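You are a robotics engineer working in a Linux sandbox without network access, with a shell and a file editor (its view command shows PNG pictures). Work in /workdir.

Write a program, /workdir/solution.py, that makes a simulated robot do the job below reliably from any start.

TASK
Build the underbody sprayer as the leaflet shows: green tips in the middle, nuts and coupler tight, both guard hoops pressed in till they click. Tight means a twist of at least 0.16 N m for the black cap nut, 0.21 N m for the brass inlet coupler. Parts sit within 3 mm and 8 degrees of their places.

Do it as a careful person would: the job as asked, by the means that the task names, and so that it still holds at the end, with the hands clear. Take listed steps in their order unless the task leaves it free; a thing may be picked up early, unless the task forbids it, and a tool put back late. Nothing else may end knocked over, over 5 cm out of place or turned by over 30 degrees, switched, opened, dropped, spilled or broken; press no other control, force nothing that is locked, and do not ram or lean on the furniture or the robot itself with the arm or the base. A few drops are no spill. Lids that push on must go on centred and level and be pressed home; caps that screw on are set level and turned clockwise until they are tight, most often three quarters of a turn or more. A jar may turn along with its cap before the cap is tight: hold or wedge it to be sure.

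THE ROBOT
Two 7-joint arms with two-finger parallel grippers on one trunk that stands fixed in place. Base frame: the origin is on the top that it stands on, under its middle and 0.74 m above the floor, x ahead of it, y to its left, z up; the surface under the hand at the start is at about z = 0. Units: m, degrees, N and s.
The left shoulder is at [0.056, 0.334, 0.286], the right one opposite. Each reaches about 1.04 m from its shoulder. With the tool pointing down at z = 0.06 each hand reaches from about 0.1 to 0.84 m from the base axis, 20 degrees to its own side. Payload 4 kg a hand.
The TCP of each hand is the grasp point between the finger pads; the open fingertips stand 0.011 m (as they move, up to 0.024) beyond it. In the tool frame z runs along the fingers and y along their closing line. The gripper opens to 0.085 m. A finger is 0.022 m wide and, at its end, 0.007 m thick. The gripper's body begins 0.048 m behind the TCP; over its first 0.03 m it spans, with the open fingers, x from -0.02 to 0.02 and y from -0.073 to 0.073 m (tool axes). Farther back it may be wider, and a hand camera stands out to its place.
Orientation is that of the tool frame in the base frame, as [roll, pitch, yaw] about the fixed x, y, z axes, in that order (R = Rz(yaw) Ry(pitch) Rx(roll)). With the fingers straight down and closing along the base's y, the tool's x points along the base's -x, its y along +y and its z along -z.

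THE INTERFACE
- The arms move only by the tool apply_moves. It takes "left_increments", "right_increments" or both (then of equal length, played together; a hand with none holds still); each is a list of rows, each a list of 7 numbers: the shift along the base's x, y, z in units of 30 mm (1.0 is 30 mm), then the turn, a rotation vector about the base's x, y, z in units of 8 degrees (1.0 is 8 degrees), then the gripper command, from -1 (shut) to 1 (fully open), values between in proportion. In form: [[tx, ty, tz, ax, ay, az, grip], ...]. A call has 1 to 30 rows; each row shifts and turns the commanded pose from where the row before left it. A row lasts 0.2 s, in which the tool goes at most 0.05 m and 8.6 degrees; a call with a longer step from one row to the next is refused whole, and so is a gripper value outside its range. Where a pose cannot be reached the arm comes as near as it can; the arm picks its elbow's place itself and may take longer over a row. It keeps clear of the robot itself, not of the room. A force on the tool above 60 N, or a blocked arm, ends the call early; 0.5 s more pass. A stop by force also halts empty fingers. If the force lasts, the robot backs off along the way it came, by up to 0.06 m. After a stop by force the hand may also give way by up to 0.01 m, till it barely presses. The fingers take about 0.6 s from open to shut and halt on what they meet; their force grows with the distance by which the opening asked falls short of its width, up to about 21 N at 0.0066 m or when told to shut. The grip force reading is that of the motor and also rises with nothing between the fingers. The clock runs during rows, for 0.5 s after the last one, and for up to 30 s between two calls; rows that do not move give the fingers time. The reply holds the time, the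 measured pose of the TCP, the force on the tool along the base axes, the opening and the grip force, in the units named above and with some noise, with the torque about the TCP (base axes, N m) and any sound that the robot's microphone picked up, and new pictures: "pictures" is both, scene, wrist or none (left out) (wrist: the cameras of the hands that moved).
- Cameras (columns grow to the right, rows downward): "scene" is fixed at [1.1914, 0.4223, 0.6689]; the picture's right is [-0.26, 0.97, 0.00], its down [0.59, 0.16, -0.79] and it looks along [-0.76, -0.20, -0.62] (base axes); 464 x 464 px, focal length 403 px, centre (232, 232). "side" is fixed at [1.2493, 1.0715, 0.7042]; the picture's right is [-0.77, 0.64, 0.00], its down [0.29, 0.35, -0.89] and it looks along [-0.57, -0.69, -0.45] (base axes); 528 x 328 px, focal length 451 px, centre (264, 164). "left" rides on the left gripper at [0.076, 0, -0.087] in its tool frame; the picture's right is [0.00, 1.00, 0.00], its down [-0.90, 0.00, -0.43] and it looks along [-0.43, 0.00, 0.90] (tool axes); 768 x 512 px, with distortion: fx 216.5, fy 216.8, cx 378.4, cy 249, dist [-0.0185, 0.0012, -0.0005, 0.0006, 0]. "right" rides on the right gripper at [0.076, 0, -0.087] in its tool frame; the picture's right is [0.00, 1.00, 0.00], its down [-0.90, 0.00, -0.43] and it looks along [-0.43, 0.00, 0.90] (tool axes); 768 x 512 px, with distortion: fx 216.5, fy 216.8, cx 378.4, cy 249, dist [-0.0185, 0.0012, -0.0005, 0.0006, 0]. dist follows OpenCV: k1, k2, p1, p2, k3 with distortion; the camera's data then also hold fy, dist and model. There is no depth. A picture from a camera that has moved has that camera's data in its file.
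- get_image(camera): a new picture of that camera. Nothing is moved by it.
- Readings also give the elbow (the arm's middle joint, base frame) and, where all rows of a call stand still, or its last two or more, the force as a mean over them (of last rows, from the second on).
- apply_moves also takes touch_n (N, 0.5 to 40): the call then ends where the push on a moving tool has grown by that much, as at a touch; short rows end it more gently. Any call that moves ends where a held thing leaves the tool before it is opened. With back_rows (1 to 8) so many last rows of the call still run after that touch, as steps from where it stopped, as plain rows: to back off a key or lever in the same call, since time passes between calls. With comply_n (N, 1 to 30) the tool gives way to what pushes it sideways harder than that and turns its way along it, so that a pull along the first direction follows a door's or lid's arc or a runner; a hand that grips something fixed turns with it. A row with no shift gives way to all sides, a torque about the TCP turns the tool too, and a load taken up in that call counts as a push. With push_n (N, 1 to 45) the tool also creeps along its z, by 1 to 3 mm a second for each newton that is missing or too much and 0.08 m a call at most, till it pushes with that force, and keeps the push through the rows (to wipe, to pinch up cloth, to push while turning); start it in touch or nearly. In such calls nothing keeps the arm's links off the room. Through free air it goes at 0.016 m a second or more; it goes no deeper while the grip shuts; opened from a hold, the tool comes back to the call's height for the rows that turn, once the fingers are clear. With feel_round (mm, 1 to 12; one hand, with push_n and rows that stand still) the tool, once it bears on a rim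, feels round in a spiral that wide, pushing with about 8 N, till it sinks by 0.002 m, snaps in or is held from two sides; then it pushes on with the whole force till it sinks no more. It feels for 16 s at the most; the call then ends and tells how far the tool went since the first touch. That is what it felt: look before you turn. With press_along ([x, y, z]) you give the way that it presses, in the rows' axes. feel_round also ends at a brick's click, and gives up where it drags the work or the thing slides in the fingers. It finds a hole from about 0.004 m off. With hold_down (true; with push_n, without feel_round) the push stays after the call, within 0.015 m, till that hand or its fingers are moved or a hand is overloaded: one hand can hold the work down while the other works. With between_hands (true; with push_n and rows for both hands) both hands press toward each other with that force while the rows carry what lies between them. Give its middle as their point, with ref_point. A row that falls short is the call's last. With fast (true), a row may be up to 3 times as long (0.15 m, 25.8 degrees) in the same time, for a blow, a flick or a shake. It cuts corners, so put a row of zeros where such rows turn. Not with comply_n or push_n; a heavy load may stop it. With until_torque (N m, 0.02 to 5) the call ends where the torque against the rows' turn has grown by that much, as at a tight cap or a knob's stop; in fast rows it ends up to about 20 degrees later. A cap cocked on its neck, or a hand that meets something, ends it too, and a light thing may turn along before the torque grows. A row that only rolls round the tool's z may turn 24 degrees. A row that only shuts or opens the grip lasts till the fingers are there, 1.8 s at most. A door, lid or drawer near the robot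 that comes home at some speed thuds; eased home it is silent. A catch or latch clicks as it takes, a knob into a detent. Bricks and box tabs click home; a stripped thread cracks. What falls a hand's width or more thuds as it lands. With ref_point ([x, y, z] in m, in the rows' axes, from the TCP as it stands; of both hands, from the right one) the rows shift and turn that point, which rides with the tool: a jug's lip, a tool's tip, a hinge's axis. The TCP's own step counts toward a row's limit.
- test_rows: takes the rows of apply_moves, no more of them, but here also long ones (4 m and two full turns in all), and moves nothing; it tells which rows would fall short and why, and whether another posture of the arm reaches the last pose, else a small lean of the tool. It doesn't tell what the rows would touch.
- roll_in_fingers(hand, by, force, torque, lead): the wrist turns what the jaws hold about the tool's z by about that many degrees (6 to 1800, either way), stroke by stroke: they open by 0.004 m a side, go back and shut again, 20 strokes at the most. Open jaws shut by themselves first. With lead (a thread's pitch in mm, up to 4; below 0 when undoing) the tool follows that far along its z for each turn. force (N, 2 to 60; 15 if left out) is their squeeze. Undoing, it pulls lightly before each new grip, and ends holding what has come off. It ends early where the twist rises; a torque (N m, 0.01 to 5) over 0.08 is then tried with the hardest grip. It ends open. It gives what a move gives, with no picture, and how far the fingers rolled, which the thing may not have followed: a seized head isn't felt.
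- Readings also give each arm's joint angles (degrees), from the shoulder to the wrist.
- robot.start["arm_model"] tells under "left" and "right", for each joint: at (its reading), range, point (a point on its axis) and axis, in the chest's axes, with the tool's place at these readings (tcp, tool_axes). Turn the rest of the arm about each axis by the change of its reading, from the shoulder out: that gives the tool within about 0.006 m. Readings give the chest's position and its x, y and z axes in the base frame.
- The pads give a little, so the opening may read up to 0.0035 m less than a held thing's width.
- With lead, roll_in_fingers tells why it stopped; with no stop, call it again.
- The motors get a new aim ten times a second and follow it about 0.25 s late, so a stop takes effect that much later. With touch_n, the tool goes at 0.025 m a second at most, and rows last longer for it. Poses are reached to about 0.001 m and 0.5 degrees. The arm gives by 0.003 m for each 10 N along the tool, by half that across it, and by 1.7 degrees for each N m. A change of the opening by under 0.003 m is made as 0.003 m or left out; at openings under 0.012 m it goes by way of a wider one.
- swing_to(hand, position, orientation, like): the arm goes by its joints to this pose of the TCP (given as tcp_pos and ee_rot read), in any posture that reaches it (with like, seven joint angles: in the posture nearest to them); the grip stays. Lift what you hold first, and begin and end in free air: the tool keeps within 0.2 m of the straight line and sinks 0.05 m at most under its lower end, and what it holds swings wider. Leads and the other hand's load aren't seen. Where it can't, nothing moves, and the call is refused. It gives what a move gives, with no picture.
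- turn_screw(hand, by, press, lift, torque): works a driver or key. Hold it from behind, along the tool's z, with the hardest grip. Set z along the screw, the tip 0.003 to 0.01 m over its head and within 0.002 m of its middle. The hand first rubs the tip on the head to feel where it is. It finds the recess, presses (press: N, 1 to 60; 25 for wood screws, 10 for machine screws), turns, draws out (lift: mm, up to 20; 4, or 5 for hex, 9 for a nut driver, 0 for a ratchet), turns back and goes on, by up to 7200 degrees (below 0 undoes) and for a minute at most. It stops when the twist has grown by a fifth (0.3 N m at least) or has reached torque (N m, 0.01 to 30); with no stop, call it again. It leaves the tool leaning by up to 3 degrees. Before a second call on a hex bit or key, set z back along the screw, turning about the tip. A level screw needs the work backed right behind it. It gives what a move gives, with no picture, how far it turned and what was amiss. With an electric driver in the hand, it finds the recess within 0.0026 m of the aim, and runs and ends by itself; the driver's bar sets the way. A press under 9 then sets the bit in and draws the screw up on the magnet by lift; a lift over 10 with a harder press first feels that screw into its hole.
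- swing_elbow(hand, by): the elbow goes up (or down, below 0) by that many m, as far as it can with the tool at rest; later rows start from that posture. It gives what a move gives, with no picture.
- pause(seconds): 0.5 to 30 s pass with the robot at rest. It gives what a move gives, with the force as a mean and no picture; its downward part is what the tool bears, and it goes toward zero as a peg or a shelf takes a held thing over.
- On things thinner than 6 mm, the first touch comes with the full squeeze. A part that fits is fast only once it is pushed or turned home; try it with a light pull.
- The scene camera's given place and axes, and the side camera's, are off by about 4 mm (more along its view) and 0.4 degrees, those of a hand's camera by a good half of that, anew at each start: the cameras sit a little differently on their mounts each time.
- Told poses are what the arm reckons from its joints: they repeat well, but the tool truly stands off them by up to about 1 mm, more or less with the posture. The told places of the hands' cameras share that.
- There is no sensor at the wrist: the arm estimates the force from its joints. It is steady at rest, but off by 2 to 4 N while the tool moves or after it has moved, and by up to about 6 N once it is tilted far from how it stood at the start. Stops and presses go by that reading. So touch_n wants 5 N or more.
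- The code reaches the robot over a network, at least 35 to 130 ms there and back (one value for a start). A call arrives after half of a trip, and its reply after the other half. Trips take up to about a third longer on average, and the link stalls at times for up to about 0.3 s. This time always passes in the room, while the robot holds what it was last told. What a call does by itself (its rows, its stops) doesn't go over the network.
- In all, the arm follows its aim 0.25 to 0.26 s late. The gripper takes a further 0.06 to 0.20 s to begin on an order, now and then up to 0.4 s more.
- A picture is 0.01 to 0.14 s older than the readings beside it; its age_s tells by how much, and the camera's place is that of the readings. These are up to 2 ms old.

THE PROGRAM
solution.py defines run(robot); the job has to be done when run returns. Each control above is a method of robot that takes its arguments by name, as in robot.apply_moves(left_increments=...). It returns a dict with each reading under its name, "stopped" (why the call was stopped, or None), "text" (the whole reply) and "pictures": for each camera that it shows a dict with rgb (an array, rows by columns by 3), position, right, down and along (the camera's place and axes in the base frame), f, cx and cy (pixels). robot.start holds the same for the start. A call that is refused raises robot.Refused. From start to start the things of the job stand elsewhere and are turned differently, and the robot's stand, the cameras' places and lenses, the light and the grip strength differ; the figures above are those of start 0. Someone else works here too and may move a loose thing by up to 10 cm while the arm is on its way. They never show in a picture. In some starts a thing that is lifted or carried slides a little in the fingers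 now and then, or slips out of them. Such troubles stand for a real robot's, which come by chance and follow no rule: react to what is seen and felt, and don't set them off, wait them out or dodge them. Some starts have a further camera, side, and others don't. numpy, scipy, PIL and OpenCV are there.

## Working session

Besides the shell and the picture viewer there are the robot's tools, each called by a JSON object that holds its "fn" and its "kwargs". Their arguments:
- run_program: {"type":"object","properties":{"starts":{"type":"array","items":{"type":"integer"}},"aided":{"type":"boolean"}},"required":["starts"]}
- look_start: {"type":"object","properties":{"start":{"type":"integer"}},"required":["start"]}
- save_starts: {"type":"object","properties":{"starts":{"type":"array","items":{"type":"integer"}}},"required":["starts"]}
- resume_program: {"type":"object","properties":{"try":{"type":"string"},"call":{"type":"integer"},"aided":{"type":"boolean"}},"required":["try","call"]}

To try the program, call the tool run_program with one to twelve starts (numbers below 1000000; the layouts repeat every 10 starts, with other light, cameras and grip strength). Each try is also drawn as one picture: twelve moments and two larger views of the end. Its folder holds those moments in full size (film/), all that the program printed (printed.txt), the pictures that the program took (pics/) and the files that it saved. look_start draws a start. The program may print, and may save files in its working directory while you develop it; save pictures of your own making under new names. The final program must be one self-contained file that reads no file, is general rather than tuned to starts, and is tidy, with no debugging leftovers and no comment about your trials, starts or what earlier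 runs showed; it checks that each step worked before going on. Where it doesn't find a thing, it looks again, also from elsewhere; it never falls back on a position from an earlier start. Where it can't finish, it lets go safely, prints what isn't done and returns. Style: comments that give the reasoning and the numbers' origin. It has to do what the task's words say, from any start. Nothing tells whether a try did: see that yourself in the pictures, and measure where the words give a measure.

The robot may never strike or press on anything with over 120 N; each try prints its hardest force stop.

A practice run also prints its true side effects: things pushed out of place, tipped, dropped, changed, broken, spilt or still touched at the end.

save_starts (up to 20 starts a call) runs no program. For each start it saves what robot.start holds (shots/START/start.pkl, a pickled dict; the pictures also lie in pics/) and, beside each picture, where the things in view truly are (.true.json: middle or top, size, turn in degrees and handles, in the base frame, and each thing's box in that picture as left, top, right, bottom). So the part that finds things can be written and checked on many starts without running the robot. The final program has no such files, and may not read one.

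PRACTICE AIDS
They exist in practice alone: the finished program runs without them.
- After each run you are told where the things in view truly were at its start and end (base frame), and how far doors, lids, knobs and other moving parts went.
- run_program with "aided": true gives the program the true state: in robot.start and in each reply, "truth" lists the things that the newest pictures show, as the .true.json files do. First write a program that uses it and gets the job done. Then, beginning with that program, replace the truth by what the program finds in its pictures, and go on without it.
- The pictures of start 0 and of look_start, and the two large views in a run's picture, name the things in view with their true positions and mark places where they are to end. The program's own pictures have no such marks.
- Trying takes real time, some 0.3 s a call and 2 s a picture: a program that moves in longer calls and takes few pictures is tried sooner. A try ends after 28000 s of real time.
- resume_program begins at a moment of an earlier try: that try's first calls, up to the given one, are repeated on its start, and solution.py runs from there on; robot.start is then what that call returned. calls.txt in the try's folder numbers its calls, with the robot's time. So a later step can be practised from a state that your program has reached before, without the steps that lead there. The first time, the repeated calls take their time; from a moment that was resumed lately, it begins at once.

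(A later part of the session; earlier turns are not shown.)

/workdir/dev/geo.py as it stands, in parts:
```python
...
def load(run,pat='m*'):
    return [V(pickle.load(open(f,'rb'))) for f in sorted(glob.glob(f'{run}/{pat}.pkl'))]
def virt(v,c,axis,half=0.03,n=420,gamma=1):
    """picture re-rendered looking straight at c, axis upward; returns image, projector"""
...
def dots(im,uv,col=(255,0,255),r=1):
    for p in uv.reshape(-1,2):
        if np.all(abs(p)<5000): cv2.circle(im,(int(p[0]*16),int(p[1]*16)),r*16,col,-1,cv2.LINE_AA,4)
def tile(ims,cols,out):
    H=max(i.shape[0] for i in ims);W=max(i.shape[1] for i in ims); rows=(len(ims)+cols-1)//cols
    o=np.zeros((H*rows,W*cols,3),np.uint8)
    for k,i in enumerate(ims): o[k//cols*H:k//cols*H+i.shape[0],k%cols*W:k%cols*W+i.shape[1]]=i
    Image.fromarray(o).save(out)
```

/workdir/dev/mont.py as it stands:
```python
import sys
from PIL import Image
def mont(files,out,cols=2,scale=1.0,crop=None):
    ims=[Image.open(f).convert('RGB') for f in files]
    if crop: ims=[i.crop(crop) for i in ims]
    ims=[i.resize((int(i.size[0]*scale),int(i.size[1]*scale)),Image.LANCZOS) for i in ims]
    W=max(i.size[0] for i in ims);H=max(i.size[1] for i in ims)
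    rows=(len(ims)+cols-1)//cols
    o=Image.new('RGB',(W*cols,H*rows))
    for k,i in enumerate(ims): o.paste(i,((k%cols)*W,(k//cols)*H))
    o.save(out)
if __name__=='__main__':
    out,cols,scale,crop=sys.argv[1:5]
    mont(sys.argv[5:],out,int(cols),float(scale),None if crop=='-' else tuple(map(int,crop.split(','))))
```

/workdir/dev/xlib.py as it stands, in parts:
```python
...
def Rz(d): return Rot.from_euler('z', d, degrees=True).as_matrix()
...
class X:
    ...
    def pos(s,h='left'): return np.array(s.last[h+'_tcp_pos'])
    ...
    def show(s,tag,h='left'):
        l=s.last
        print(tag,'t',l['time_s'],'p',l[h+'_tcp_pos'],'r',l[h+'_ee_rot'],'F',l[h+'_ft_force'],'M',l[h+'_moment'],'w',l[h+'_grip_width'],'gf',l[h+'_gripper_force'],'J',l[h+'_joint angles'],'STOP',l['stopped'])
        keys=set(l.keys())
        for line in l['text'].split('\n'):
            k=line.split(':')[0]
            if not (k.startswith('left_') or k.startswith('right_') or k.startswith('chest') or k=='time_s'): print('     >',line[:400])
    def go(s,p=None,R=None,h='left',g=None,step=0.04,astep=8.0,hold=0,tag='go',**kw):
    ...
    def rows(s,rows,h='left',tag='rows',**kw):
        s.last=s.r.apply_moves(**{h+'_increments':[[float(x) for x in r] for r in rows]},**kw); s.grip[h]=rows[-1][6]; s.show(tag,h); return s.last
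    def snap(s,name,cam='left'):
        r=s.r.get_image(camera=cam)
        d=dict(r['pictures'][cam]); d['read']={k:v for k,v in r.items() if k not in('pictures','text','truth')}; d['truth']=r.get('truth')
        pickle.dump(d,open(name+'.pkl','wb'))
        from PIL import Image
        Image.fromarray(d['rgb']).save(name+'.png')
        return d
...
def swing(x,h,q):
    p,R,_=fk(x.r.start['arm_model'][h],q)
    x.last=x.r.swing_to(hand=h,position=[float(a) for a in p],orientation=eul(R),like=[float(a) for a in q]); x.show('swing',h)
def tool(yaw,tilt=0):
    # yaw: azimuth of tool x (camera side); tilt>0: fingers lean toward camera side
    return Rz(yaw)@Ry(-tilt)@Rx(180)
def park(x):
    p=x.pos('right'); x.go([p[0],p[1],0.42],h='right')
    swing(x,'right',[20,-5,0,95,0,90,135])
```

View /workdir/v/a.png

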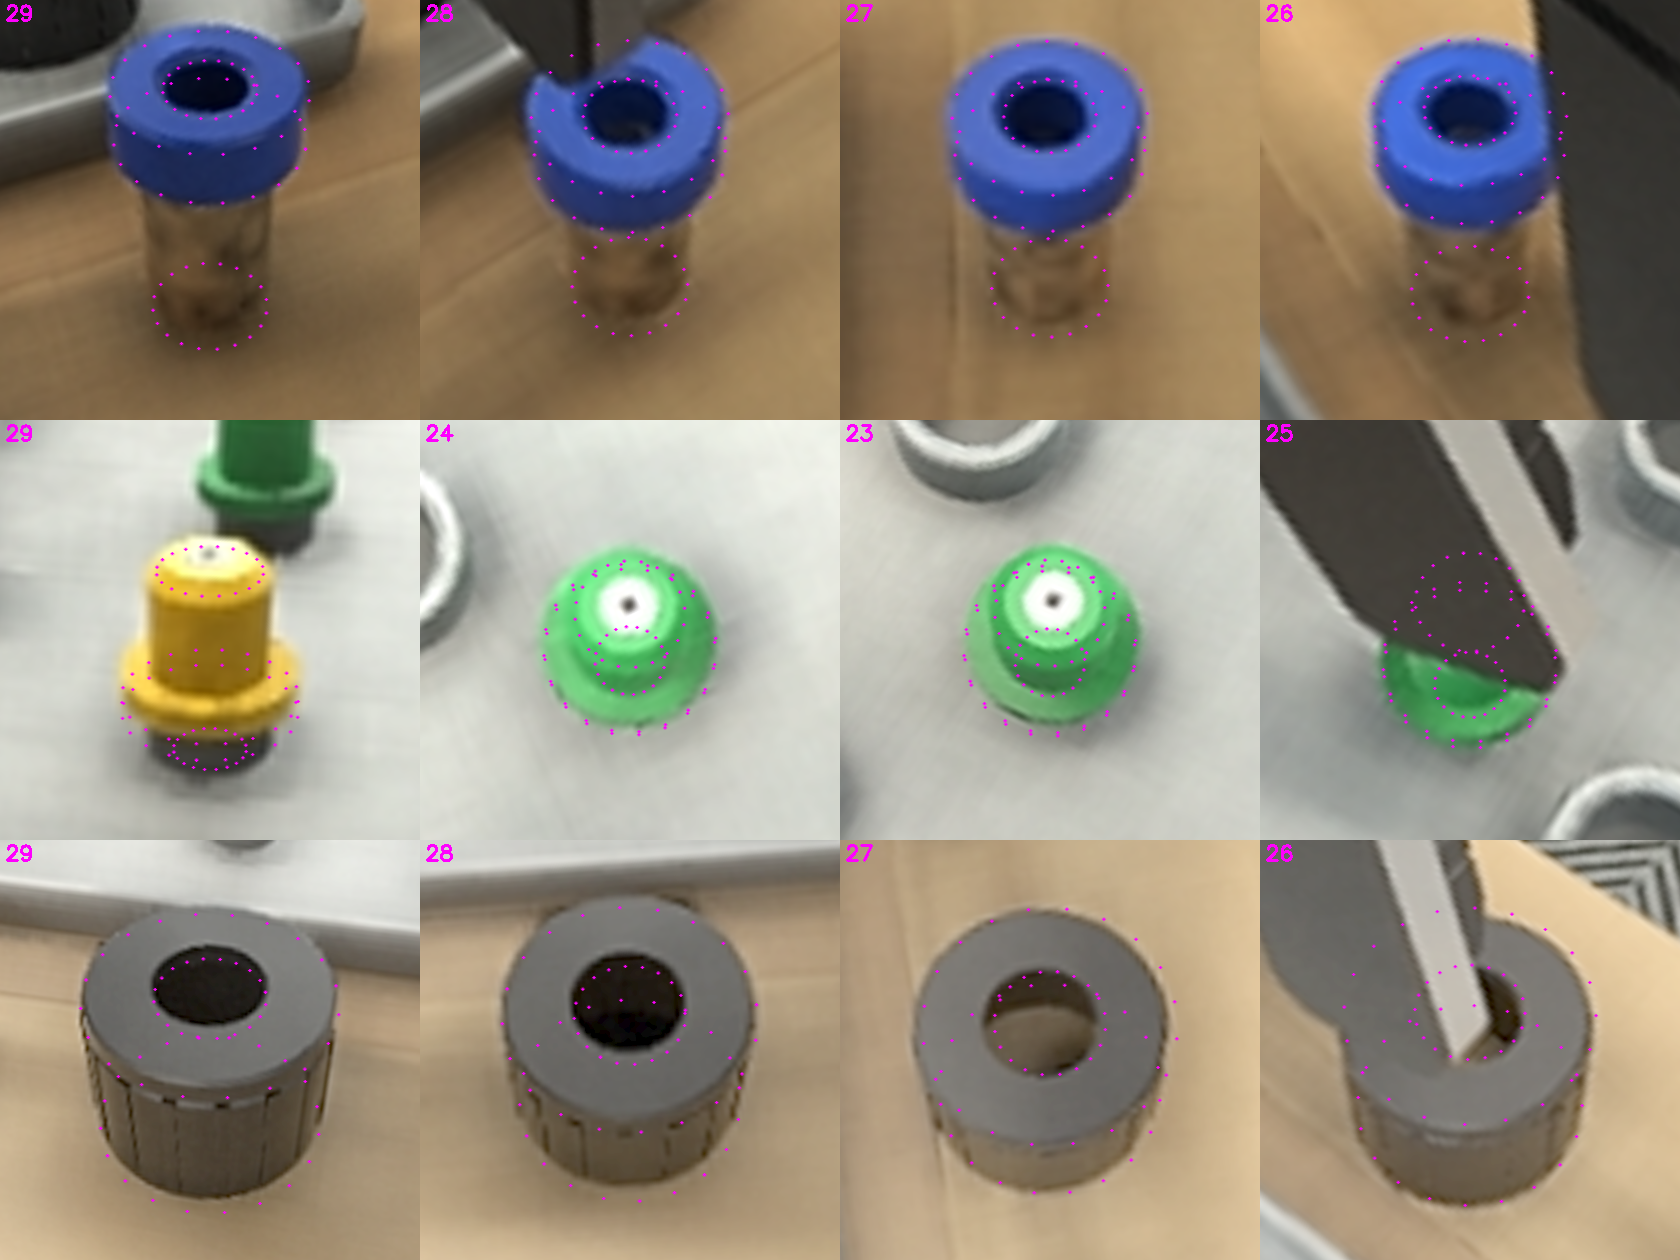

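View /workdir/v/b.png

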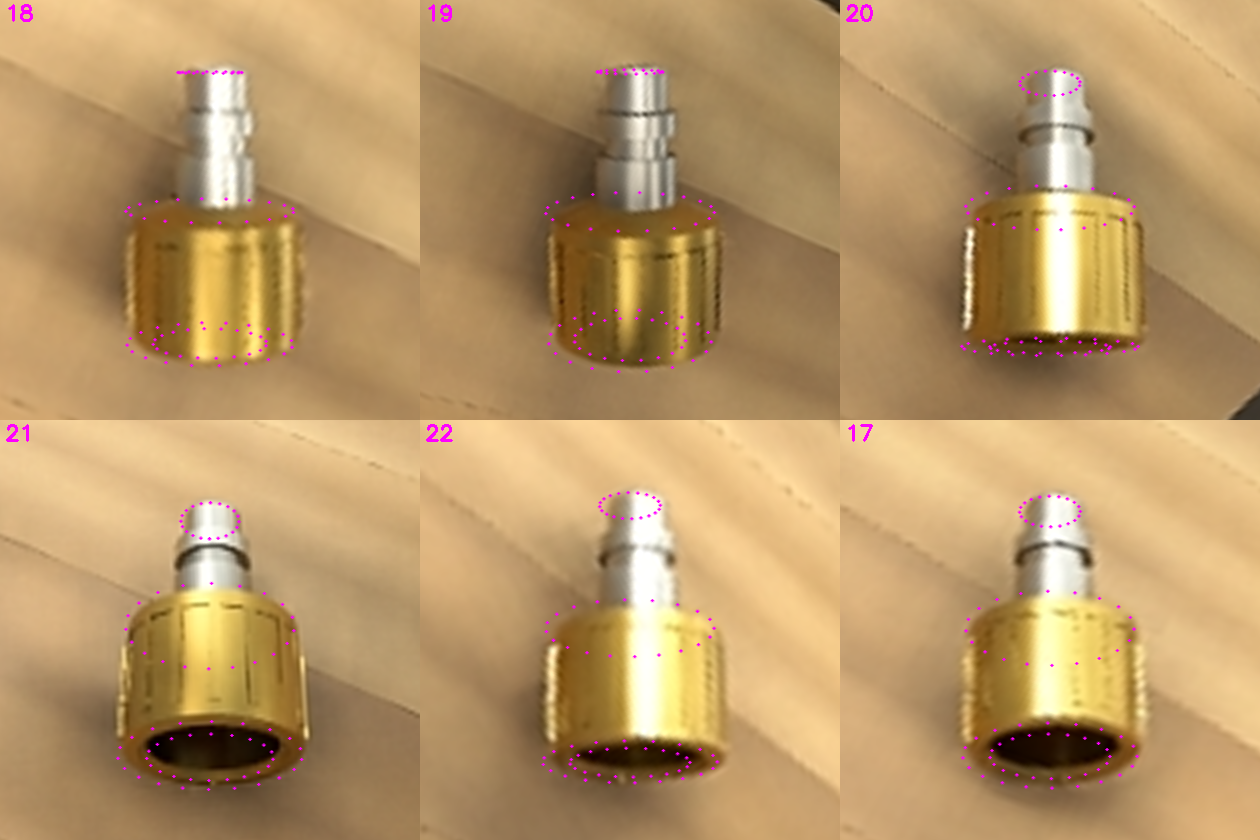

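```bash
cd /workdir; cat > dev/e3.py <<'E'
BO=np.array([.39016,.20889,0]); BR=Rz(179.22)
def port(x,y): return BO+BR@np.array([x,y,78])/1000
def G(w): return w/0.085*2-1
def pick(x,c,ztip,w,yaw,tilt,name):
    R=tool(yaw,tilt); tip=np.array([c[0],c[1],ztip]); p=tip-R[:,2]*.024
    x.go([p[0],p[1],.14],R,g=G(w+.016)); x.go(p+[0,0,.02]); x.go(p,step=.01,hold=2); x.snap(name+'_0')
    x.rows([[0]*6+[-1]],tag='shut'); x.go(hold=2); x.snap(name+'_1')
    x.go(p+[0,0,.1],step=.02,hold=2); x.snap(name+'_2')
    return R
def run(robot):
    x=X(robot)
    for i in range(4):
        x.last=robot.pause(seconds=.5); x.show('pause')
    park(x)
    x.go([0.45,0.33,0.3])
    swing(x,'left',[0,25,0,85,0,70,0])
    P=port(-132,-12)
    R=pick(x,[.665,.332],.022,.019,0,0,'s')
    x.go(P+[0,0,.022+.024+.01],hold=2); x.snap('s_3')
    x.go(P+[0,0,.022+.024+.002],step=.005,hold=2); x.snap('s_4')
    x.go(P+[0,0,.024+.002],step=.004,touch_n=6,hold=2); x.snap('s_5')
    x.go(g=G(.03),hold=3); x.snap('s_6')
    x.go(P+[0,0,.09]); x.snap('s_7')
    R=pick(x,[.722,.274],.005+.010,.012,0,0,'t')
    x.go(P+[0,0,.007+.010+.024+.01],hold=2); x.snap('t_3')
    x.go(P+[0,0,.007+.010+.024+.002],step=.005,hold=2); x.snap('t_4')
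    x.go(P+[0,0,.007+.010+.024-.008],step=.002,touch_n=6,hold=2); x.snap('t_5')
    x.go(g=G(.03),hold=3); x.snap('t_6')
    x.go(P+[0,0,.1]); x.snap('t_7')
    R=pick(x,[.666,.274],.004+.006,.032,0,0,'n')
    x.go(P+[0,0,.023+.006+.023+.01],hold=2); x.snap('n_3')
    x.go(P+[0,0,.023+.006+.023+.002],step=.005,hold=2); x.snap('n_4')
    x.go(P+[0,0,.006+.023-.008],step=.003,touch_n=6,hold=2); x.snap('n_5')
    for i in range(5):
        x.rows([[0,0,0,0,0,-15/8,-1]]*6,until_torque=.2,push_n=5); x.snap('n_6%d'%i)
        x.go(g=G(.042),hold=2)
        x.go(R=R,astep=20)
        x.rows([[0]*6+[-1]],tag='shut')
E
cat dev/xlib.py dev/e3.py > solution.py
```

```text
(no output)
```

{"fn": "run_program", "kwargs": {"starts": [0], "aided": true}}

```text
start 0: the program ran to its end; ended at 116 s after 86 calls; force stops 0; side effects: bar nut0 is still touched; picture: runs/005_start0/film.png
truly, at the start (base frame, m): spray bar middle [0.39, 0.21, 0.039], turned 179.0 degrees; blue strainer middle [0.767, 0.335, 0.016], turned 61.0 degrees; yellow spray tip middle [0.722, 0.274, 0.016], turned -90.0 degrees; blue strainer middle [0.665, 0.332, 0.016], turned 132.0 degrees; green spray tip middle [0.722, 0.222, 0.016], turned -90.0 degrees; blue strainer middle [0.776, 0.191, 0.02], turned -173.0 degrees; green spray tip middle [0.756, 0.086, 0.015], turned -4.0 degrees; blue strainer middle [0.765, 0.246, 0.02], turned 151.0 degrees; yellow spray tip middle [0.722, 0.17, 0.016], turned -90.0 degrees; red strainer middle [0.759, 0.003, 0.016], turned 93.0 degrees; black cap nut middle [0.666, 0.274, 0.017], turned -90.0 degrees; black cap nut middle [0.716, 0.338, 0.013], turned 39.0 degrees; black cap nut middle [0.651, 0.195, 0.017], turned -46.0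 degrees; black cap nut middle [0.666, 0.118, 0.017], turned -90.0 degrees; brass inlet coupler middle [0.565, 0.037, 0.016], turned -64.0 degrees; orange guard hoop middle [0.137, 0.177, 0.053], turned -175.0 degrees
truly, at the end (base frame, m): spray bar middle [0.39, 0.209, 0.039], turned 179.0 degrees; blue strainer middle [0.767, 0.335, 0.016], turned 61.0 degrees; yellow spray tip middle [0.522, 0.219, 0.091], turned -90.0 degrees; blue strainer middle [0.523, 0.219, 0.071], turned 135.0 degrees; green spray tip middle [0.722, 0.222, 0.016], turned -90.0 degrees; blue strainer middle [0.776, 0.191, 0.02], turned -173.0 degrees; green spray tip middle [0.756, 0.086, 0.015], turned -4.0 degrees; blue strainer middle [0.765, 0.246, 0.02], turned 151.0 degrees; yellow spray tip middle [0.722, 0.17, 0.016], turned -90.0 degrees; red strainer middle [0.759, 0.003, 0.016], turned 93.0 degrees; black cap nut middle [0.522, 0.219, 0.084], turned -167.0 degrees; black cap nut middle [0.716, 0.338, 0.013], turned 39.0 degrees; black cap nut middle [0.651, 0.195, 0.017], turned -46.0 degrees; black cap nut middle [0.666, 0.118, 0.017], turned -90.0 degrees; brass inlet coupler middle [0.565, 0.037, 0.016], turned -64.0 degrees; orange guard hoop middle [0.137, 0.177, 0.053], turned -175.0 degrees
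 turn about the tool's z of: [160.0, -300.0]
go t 98.1 p [0.5231, 0.2181, 0.1002] r [-179.8, -0.1, 0.3] F [0.1, 0.3, 2.0] M [-0.02, 0.07, 0.05] w 0.042 gf 0.0 J [53.6, 56.0, 73.4, 99.0, -57.0, 71.1, 34.3] STOP None
     > left joints allow a turn about the tool's z of: [240.0, -220.0]
shut t 99.8 p [0.5228, 0.2186, 0.1] r [179.9, -0.1, 0.3] F [0.7, 0.8, 1.1] M [-0.13, 0.07, -0.03] w 0.0312 gf 20.7 J [53.4, 55.9, 73.2, 99.1, -57.0, 71.0, 34.5] STOP None
     > left joints allow a turn about the tool's z of: [240.0, -220.0]
rows t 102.7 p [0.5225, 0.2181, 0.0996] r [179.8, -0.2, -89.8] F [-1.1, 1.3, 5.2] M [-0.08, -0.06, 0.01] w 0.0312 gf 20.7 J [43.6, 43.7, 49.3, 98.6, -39.1, 56.6, 110.5] STOP None
     > left joints allow a turn about the tool's z of: [150.0, -310.0]
go t 104.8 p [0.5224, 0.2181, 0.0989] r [179.8, -0.2, -89.9] F [0.3, 1.1, 1.1] M [-0.17, 0.13, -0.02] w 0.0425 gf 0.0 J [43.5, 43.8, 49.2, 98.6, -39.2, 56.5, 110.6] STOP None
     > left joints allow a turn about the tool's z of: [150.0, -310.0]
go t 106.8 p [0.5224, 0.2181, 0.0989] r [-179.8, 0.1, 0.1] F [0.1, 0.3, -0.4] M [-0.05, -0.01, 0.05] w 0.0425 gf 0.1 J [54.4, 58.2, 76.2, 99.0, -59.2, 73.6, 36.0] STOP None
     > left joints allow a turn about the tool's z of: [240.0, -220.0]
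shut t 107.9 p [0.5224, 0.2185, 0.0987] r [-179.8, 0.1, 0.0] F [0.1, 0.3, -0.3] M [0.08, 0.03, -0.02] w 0.0312 gf 20.7 J [54.3, 58.2, 76.1, 99.0, -59.1, 73.5, 36.1] STOP None
     > left joints allow a turn about the tool's z of: [240.0, -220.0]
rows t 111.6 p [0.5222, 0.2183, 0.0979] r [-179.8, 0.3, -89.9] F [-0.9, 0.5, 4.9] M [-0.14, -0.04, 0.06] w 0.0312 gf 21.2 J [46.0, 45.4, 53.3, 99.1, -42.1, 57.7, 112.9] STOP None
     > left joints allow a turn about the tool's z of: [150.0, -310.0]
go t 113.5 p [0.5224, 0.2184, 0.0968] r [-179.8, 0.3, -89.9] F [-0.8, 0.9, 1.7] M [-0.13, -0.13, 0.02] w 0.0425 gf 0.0 J [45.9, 45.4, 53.3, 99.1, -42.2, 57.5, 113.0] STOP None
     > left joints allow a turn about the tool's z of: [150.0, -310.0]
go t 115.5 p [0.5224, 0.2186, 0.0967] r [-179.9, -0.2, 0.0] F [0.1, 0.0, 1.9] M [0.0, -0.06, 0.06] w 0.0425 gf 0.0 J [54.3, 57.8, 75.6, 99.5, -59.2, 72.5, 36.3] STOP None
     > left joints allow a turn about the tool's z of: [240.0, -220.0]
shut t 116.5 p [0.5224, 0.2187, 0.0965] r [-179.9, -0.2, 0.0] F [0.1, -0.2, 2.0] M [0.03, -0.06, 0.05] w 0.0312 gf 21.3 J [54.2, 57.8, 75.5, 99.5, -59.1, 72.5, 36.3] STOP None
     > left joints allow a turn about the tool's z of: [240.0, -220.0]
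```

```bash
cd /workdir; grep -v "allow a turn\|stops so far" runs/005_start0/printed.txt | sed 's/J \[.*\] STOP/ STOP/' | cut -c1-230 | head -52; r=runs/005_start0; python3 dev/mont.py v/a.png 6 1.9 298,200,458,400 $r/s_{1,2,3,4,5,7}.png $r/t_{1,2,3,4,5,7}.png $r/n_{1,2,3,4,5,64}.png
```

```text
pause t 1.1 p [0.4381, 0.322, 0.2634] r [180.0, 0.1, -179.9] F [0.0, 0.1, 0.0] M [-0.01, 0.01, 0.0] w 0.0852 gf 0.1  STOP None
pause t 2.3 p [0.4382, 0.322, 0.2634] r [180.0, 0.1, -179.9] F [0.1, 0.0, 0.0] M [0.0, 0.0, 0.0] w 0.0852 gf 0.1  STOP None
pause t 3.4 p [0.4382, 0.322, 0.2634] r [180.0, 0.1, -179.9] F [0.0, 0.0, 0.1] M [0.0, 0.0, 0.01] w 0.0852 gf 0.3  STOP None
pause t 4.5 p [0.4382, 0.322, 0.2634] r [180.0, 0.1, -179.9] F [0.0, 0.0, 0.0] M [0.01, 0.0, 0.0] w 0.0852 gf 0.1  STOP None
go t 5.8 p [0.3738, -0.0386, 0.4206] r [179.9, 0.1, 180.0] F [-1.4, 0.7, -1.6] M [-0.04, -0.17, -0.19] w 0.0852 gf 0.1  STOP None
swing t 7.9 p [0.3202, -0.234, 0.3953] r [179.8, -0.1, 155.2] F [0.2, 1.6, 0.0] M [-0.28, 0.01, -0.16] w 0.0852 gf 0.0  STOP None
go t 8.7 p [0.4502, 0.3299, 0.3002] r [-179.9, 0.2, -179.9] F [0.4, 0.5, 1.7] M [-0.11, 0.0, -0.06] w 0.0852 gf 0.1  STOP None
swing t 17.1 p [0.5331, 0.3288, 0.2496] r [179.8, -0.1, -0.3] F [-0.7, -0.8, 2.3] M [0.17, -0.02, -0.06] w 0.0852 gf 0.1  STOP None
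go t 18.6 p [0.6653, 0.3317, 0.1402] r [-179.9, 0.2, 0.1] F [-0.6, 1.4, 1.4] M [-0.1, -0.06, 0.07] w 0.0343 gf 0.1  STOP None
go t 19.6 p [0.6652, 0.3318, 0.0668] r [-179.9, 0.0, 0.1] F [-0.8, 0.3, 3.4] M [0.03, -0.08, 0.0] w 0.0348 gf 0.1  STOP None
go t 21.2 p [0.6642, 0.3328, 0.0454] r [-179.9, 0.0, 0.1] F [0.4, 1.5, 0.7] M [-0.06, 0.11, 0.07] w 0.0343 gf 0.1  STOP None
shut t 22.6 p [0.6644, 0.3328, 0.0456] r [-179.9, 0.0, 0.1] F [0.4, 1.5, 0.9] M [-0.06, 0.11, 0.08] w 0.0185 gf 20.7  STOP None
go t 23.8 p [0.6643, 0.3328, 0.0456] r [-179.9, 0.0, 0.1] F [0.4, 1.4, 0.8] M [-0.06, 0.1, 0.07] w 0.0185 gf 20.8  STOP None
go t 26.2 p [0.6656, 0.3318, 0.1456] r [-179.9, 0.0, 0.1] F [0.6, 0.8, 1.8] M [-0.1, 0.11, 0.06] w 0.0185 gf 20.4  STOP None
go t 28.4 p [0.5208, 0.2195, 0.1344] r [-179.9, 0.0, 0.1] F [0.7, 0.5, 2.4] M [-0.03, 0.19, 0.05] w 0.0185 gf 21.3  STOP None
go t 30.0 p [0.5233, 0.2185, 0.1256] r [-179.9, 0.0, 0.1] F [-0.2, 0.3, 2.5] M [0.02, -0.04, 0.06] w 0.0185 gf 21.6  STOP None
go t 32.5 p [0.5225, 0.2196, 0.1045] r [-179.9, 0.0, 0.1] F [-0.2, 0.0, 1.8] M [0.05, -0.02, 0.01] w 0.0185 gf 20.7  STOP None
go t 34.3 p [0.5225, 0.2196, 0.1046] r [-179.9, 0.0, 0.1] F [-0.1, -0.1, 1.8] M [0.06, -0.03, 0.02] w 0.0305 gf 0.0  STOP None
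go t 35.5 p [0.5212, 0.2191, 0.1676] r [-179.9, 0.0, 0.1] F [0.1, 1.0, -0.6] M [-0.05, 0.0, -0.01] w 0.0305 gf 0.0  STOP None
go t 37.6 p [0.723, 0.274, 0.1405] r [-180.0, 0.2, 0.1] F [-1.0, 1.8, 1.5] M [-0.34, -0.04, -0.01] w 0.0276 gf 0.0  STOP None
go t 38.9 p [0.7219, 0.2743, 0.0584] r [-179.9, 0.0, 0.1] F [-0.6, 0.5, 1.4] M [-0.05, -0.05, 0.03] w 0.0276 gf 0.0  STOP None
go t 40.3 p [0.7217, 0.2741, 0.039] r [-179.9, 0.0, 0.1] F [-0.7, -0.1, 2.2] M [-0.06, -0.06, 0.02] w 0.0276 gf 0.0  STOP None
shut t 41.7 p [0.7218, 0.2741, 0.0392] r [-179.9, 0.0, 0.1] F [-0.6, -0.2, 2.3] M [-0.06, -0.05, 0.03] w 0.0127 gf 20.8  STOP None
go t 42.9 p [0.7218, 0.2741, 0.0392] r [-179.9, 0.0, 0.1] F [-0.6, -0.1, 2.4] M [-0.06, -0.04, 0.02] w 0.0127 gf 21.2  STOP None
go t 45.1 p [0.7224, 0.2738, 0.1388] r [-179.9, 0.0, 0.1] F [1.5, -0.6, 0.6] M [0.07, 0.25, -0.01] w 0.0127 gf 21.0  STOP None
go t 47.6 p [0.522, 0.2193, 0.1296] r [-179.9, 0.0, 0.1] F [0.3, 0.9, 1.6] M [-0.09, 0.05, 0.02] w 0.0127 gf 21.2  STOP None
go t 49.2 p [0.5224, 0.2191, 0.1207] r [-179.9, 0.0, 0.1] F [1.3, -0.4, 0.6] M [0.11, 0.18, 0.13] w 0.0127 gf 20.1  STOP None
go t 51.3 p [0.5228, 0.219, 0.114] r [-179.9, 0.0, 0.1] F [2.4, 0.6, 1.8] M [-0.15, 0.32, -0.03] w 0.0127 gf 20.4  STOP stopped in row 7 (left hand): the force on the tool changed by as much as was asked; the commanded pose now li
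     > stopped in row 7 (left hand): the force on the tool changed by as much as was asked; the commanded pose now lies on the row's line, as far along as the tool got
go t 53.1 p [0.5229, 0.2189, 0.1139] r [-179.9, 0.0, 0.1] F [2.5, 0.6, 1.2] M [-0.16, 0.31, -0.03] w 0.03 gf 0.1  STOP None
go t 54.4 p [0.5217, 0.2188, 0.1781] r [-179.9, -0.1, 0.1] F [0.8, 0.3, 1.4] M [-0.03, 0.09, -0.05] w 0.0295 gf 0.1  STOP None
go t 56.7 p [0.6664, 0.2743, 0.1405] r [-179.9, 0.0, 0.1] F [-0.8, 2.0, 3.0] M [-0.26, -0.09, -0.03] w 0.0475 gf 0.0  STOP None
go t 58.0 p [0.6664, 0.2741, 0.0545] r [-179.9, 0.0, 0.1] F [0.4, -0.7, 2.1] M [0.2, 0.07, -0.08] w 0.048 gf 0.0  STOP None
go t 60.4 p [0.666, 0.2734, 0.033] r [-179.9, 0.0, 0.1] F [0.0, 1.4, 1.4] M [-0.21, 0.0, 0.01] w 0.0475 gf 0.1  STOP None
shut t 62.3 p [0.6659, 0.2734, 0.0328] r [-179.9, 0.0, 0.1] F [0.3, 0.9, 1.7] M [-0.12, 0.05, 0.02] w 0.0319 gf 20.7  STOP None
go t 63.5 p [0.6659, 0.2734, 0.0328] r [-179.9, 0.0, 0.1] F [0.3, 0.9, 1.7] M [-0.13, 0.05, 0.02] w 0.0319 gf 20.0  STOP None
go t 65.9 p [0.6663, 0.2747, 0.1344] r [-179.9, 0.0, 0.1] F [1.4, -1.2, 1.6] M [0.22, 0.17, -0.02] w 0.0319 gf 20.5  STOP None
go t 68.0 p [0.522, 0.2193, 0.1403] r [-179.9, 0.0, 0.1] F [1.0, 0.0, 1.7] M [0.02, 0.1, -0.07] w 0.0319 gf 20.6  STOP None
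go t 69.6 p [0.5225, 0.2193, 0.1319] r [-179.9, 0.0, 0.1] F [0.0, 0.2, 1.4] M [-0.08, 0.05, 0.11] w 0.0319 gf 20.6  STOP None
go t 72.7 p [0.5228, 0.2193, 0.1052] r [-179.9, 0.0, 0.1] F [0.3, 1.2, 0.7] M [-0.13, 0.03, -0.02] w 0.0319 gf 20.4  STOP stopped in row 11 (left hand): the force on the tool changed by as much as was asked; the commanded pose now
     > stopped in row 11 (left hand): the force on the tool changed by as much as was asked; the commanded pose now lies on the row's line, as far along as the tool got
rows t 77.4 p [0.5224, 0.2193, 0.1026] r [-179.9, -0.1, -89.9] F [-1.4, 1.8, 4.0] M [-0.19, 0.01, 0.1] w 0.0319 gf 20.4  STOP None
go t 79.2 p [0.5224, 0.2193, 0.1018] r [-179.9, -0.1, -89.9] F [-1.3, 0.8, 1.3] M [-0.09, -0.15, 0.01] w 0.042 gf 0.1  STOP None
go t 81.0 p [0.5227, 0.2185, 0.1021] r [179.9, 0.3, 0.1] F [-0.7, -0.5, 0.4] M [0.04, -0.06, 0.02] w 0.042 gf 0.1  STOP None
shut t 82.6 p [0.5228, 0.2188, 0.1019] r [-180.0, 0.4, 0.0] F [-0.7, 0.9, 0.8] M [-0.1, -0.12, 0.01] w 0.0319 gf 20.8  STOP None
rows t 85.6 p [0.5226, 0.2186, 0.1016] r [-180.0, 0.3, -90.1] F [-0.4, 0.3, 3.9] M [-0.08, 0.23, -0.01] w 0.0319 gf 20.1  STOP None
go t 87.2 p [0.5226, 0.2185, 0.1007] r [-180.0, 0.3, -90.1] F [-0.3, 0.4, 1.0] M [0.02, 0.04, 0.04] w 0.042 gf 0.1  STOP None
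go t 89.1 p [0.5228, 0.2186, 0.1003] r [179.9, -0.1, -0.1] F [-0.3, 2.6, 0.2] M [-0.35, -0.01, -0.06] w 0.042 gf 0.1  STOP None
shut t 90.3 p [0.5227, 0.2188, 0.1003] r [179.9, -0.1, -0.1] F [-0.6, 2.6, 0.4] M [-0.28, 0.0, -0.06] w 0.0319 gf 20.5  STOP None
rows t 94.8 p [0.5225, 0.2183, 0.0997] r [179.9, -0.2, -77.4] F [-0.3, -0.1, 1.9] M [0.09, -0.05, 0.04] w 0.0319 gf 20.8  STOP stopped in row 6 (left hand): the torque grew by the amount asked; the commanded pose is now the measur
     > stopped in row 6 (left hand): the torque grew by the amount asked; the commanded pose is now the measured one
go t 96.5 p [0.5225, 0.2183, 0.0997] r [179.9, -0.1, -77.4] F [-0.5, -0.1, 1.4] M [0.1, -0.05, 0.08] w 0.042 gf 0.0  STOP None
```

View /workdir/v/a.png

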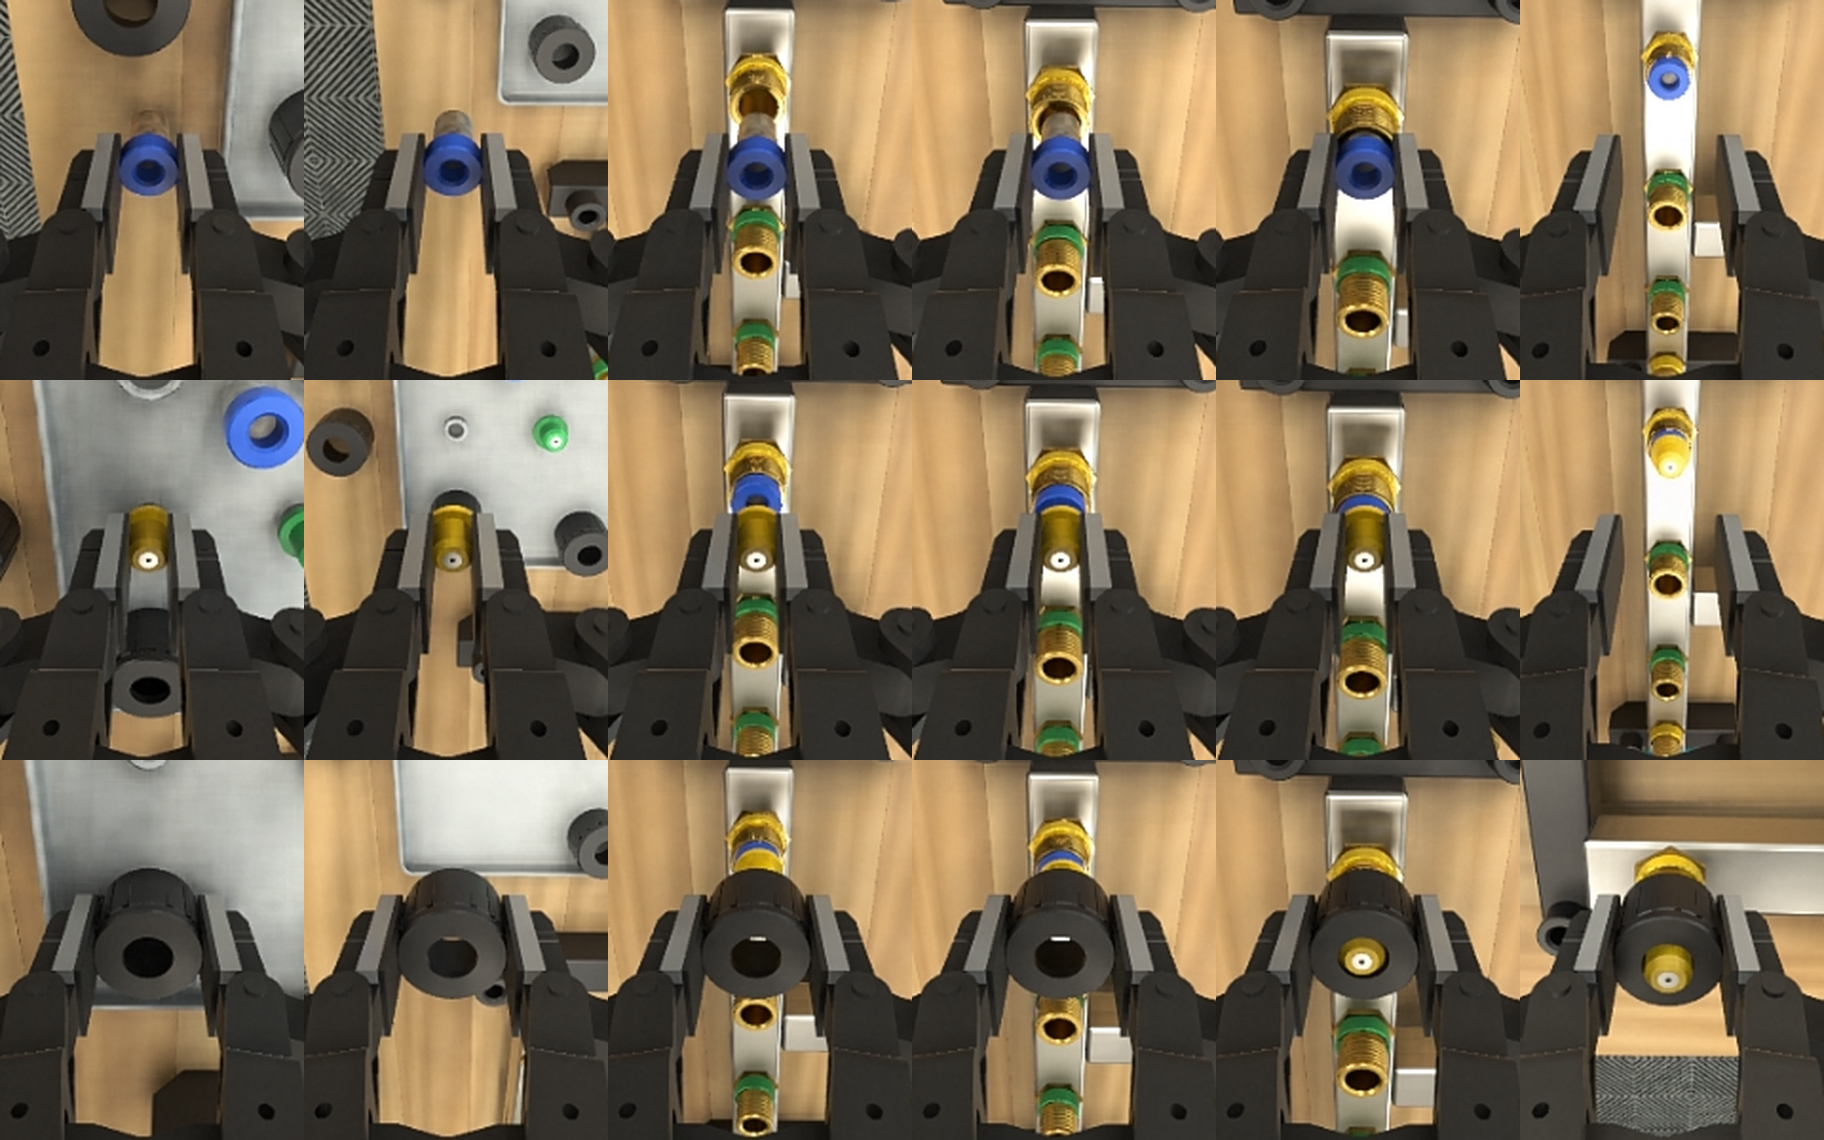

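```bash
cd /workdir; tail -3 runs/005_start0/calls.txt; ls -la --time-style=full-iso runs/005_start0/*.pkl runs/005_start0/solution.py runs/005_start0/film.png runs/004_start0/{solution.py,film.png,m00.pkl,m31.pkl} | awk '{print $7,$9}' | head -50
cat > /tmp/a.py <<'E'
import sys; sys.path.insert(0,'dev')
from geo import *
Vs=load('runs/004_start0'); ps,g,m=pickle.load(open('runs/004_start0/fit.pk','rb'))
for v,(R,t) in zip(Vs,ps): v.R=R; v.t=t+[0,0,.0009]
ims=[]
def hoop(c,yaw,rb=.018):
    R=Rot.from_euler('z',yaw,degrees=True).as_matrix(); H=.097
    pts=[[0,s*.045,z] for s in (1,-1) for z in np.arange(.004,H-rb,.01)]+[[0,y,H] for y in np.linspace(-.045+rb,.045-rb,5)]+[[0,s*(.045-rb+rb*np.cos(a)),H-rb+rb*np.sin(a)] for s in(1,-1) for a in (.4,.8,1.2)]
    return np.array(pts)@R.T+c
for k in (12,14,15,16,0,1):
    im,pr=virt(Vs[k],[.12,.175,.05],[0,0,1],.09,n=560)
    dots(im,pr(hoop([.137,.177,0],-175)),(0,0,255),2); dots(im,pr(hoop([.137-.036,.177-.003,0],-175)),(0,0,255),2)
    ims.append(im)
tile(ims,3,'v/a.png')
E
python3 /tmp/a.py
```

```text
84 113.5 s apply_moves
85 115.5 s apply_moves
86 116.5 s apply_moves
00:00:00.000000000 runs/004_start0/film.png
15:01:27.552879436 runs/004_start0/m00.pkl
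15:05:22.679123131 runs/004_start0/m31.pkl
14:59:57.568207634 runs/004_start0/solution.py
00:00:00.000000000 runs/005_start0/film.png
15:13:28.216469344 runs/005_start0/n_0.pkl
15:13:40.153585142 runs/005_start0/n_1.pkl
15:13:49.395531772 runs/005_start0/n_2.pkl
15:13:56.877319474 runs/005_start0/n_3.pkl
15:14:02.697706577 runs/005_start0/n_4.pkl
15:14:13.771063907 runs/005_start0/n_5.pkl
15:14:33.250004300 runs/005_start0/n_60.pkl
15:14:59.610577024 runs/005_start0/n_61.pkl
15:15:24.552475774 runs/005_start0/n_62.pkl
15:15:47.823466029 runs/005_start0/n_63.pkl
15:16:13.255504216 runs/005_start0/n_64.pkl
15:11:24.144627591 runs/005_start0/s_0.pkl
15:11:32.791497116 runs/005_start0/s_1.pkl
15:11:41.951302827 runs/005_start0/s_2.pkl
15:11:51.598600018 runs/005_start0/s_3.pkl
15:11:57.969215824 runs/005_start0/s_4.pkl
15:12:07.667059941 runs/005_start0/s_5.pkl
15:12:14.040702919 runs/005_start0/s_6.pkl
15:12:18.428373358 runs/005_start0/s_7.pkl
15:10:44.168254078 runs/005_start0/solution.py
15:12:29.282609611 runs/005_start0/t_0.pkl
15:12:36.838656736 runs/005_start0/t_1.pkl
15:12:44.065530385 runs/005_start0/t_2.pkl
15:12:52.357165195 runs/005_start0/t_3.pkl
15:12:58.219963019 runs/005_start0/t_4.pkl
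15:13:05.779554416 runs/005_start0/t_5.pkl
15:13:12.058699047 runs/005_start0/t_6.pkl
15:13:16.297098079 runs/005_start0/t_7.pkl
```

View /workdir/v/a.png

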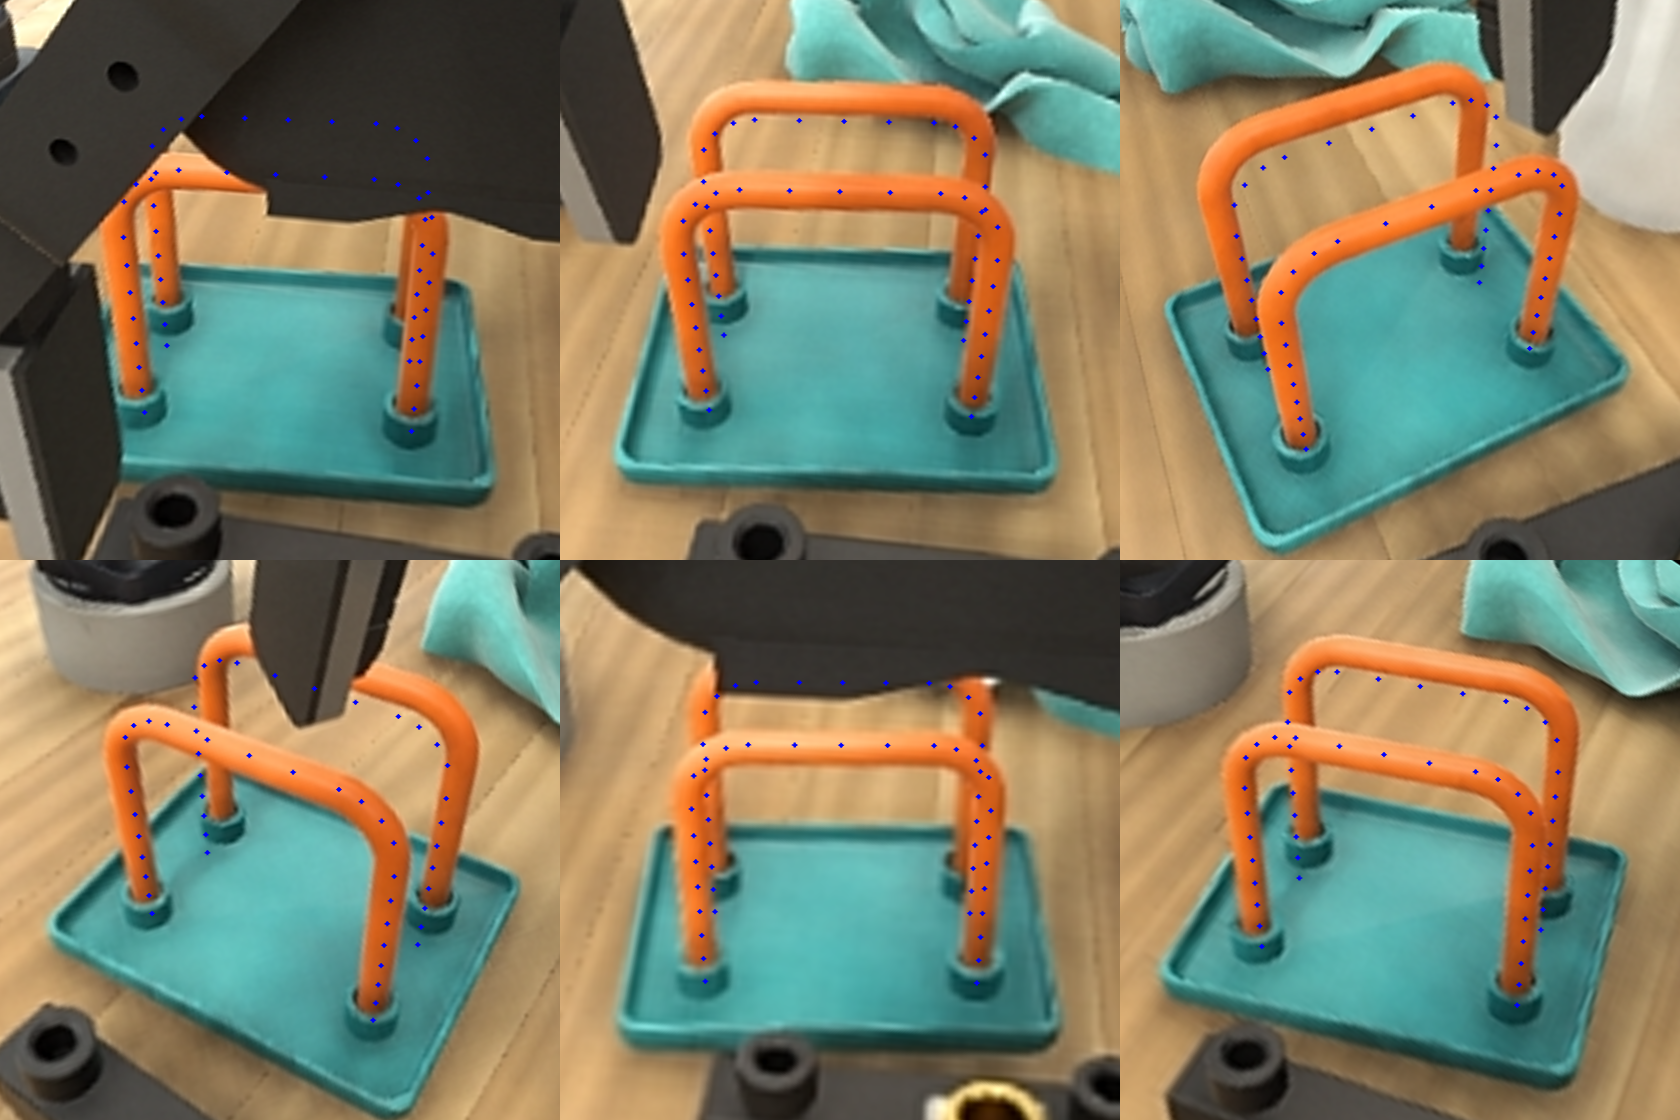

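```bash
cd /workdir; cat > dev/e4.py <<'E'
def G(w): return w/0.085*2-1
def run(robot):
    x=X(robot); t0=time.time()
    th={}
    for t in robot.start['truth']: th[(t['name'],tuple(t['centre']))]=t
    th=list(th.values())
    d=[[0,0,(0.40-x.pos(h)[2])/4/.03,0,0,0,1] for h in ('left','right')]
    x.last=robot.apply_moves(left_increments=[[float(a) for a in d[0]]]*4,right_increments=[[float(a) for a in d[1]]]*4); x.show('up'); x.show('up','right')
    swing(x,'right',[20,-5,0,95,0,90,135])
    swing(x,'left',[20,2,0,110,0,68,-20])
    k=0
    def look(p,R,**kw):
        nonlocal k
        x.go(p,R,**kw); x.snap('m%02d'%k); k+=1
    look([.30,.2,.27],tool(0,0))
    bar=[t for t in th if t['name']=='spray bar'][0]; b=np.array(bar['centre'])
    look([b[0],b[1]+.02,.2],tool(-75,0)); look([b[0],b[1]+.02,.2],tool(0,15)); look([b[0],b[1]+.02,.2],tool(75,0))
    tx=np.median([t['centre'][0] for t in th if 'tip' in t['name']])
    look([tx-.04,.24,.17],tool(0,15)); look([tx-.04,.06,.17],tool(0,15))
    parts=[t for t in th if t['name'] not in('spray bar','orange guard hoop')]
    sel=[t for t in parts if t['tilt']>10]+[[t for t in parts if n in t['name']][0] for n in ('red','nut','yellow')]
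    sel.sort(key=lambda t:t['centre'][1])
    for t in sel:
        c=np.array(t['centre']); R=tool(-10,22 if c[0]>.7 else 8); p=np.array([c[0],c[1],.06])-R[:,2]*.024
        look(p,R,g=G(.05))
    x.go([.5,.2,.2],tool(0,0),g=1)
    print('wall',time.time()-t0)
E
cat dev/xlib.py dev/e4.py > solution.py
```

```text
(no output)
```

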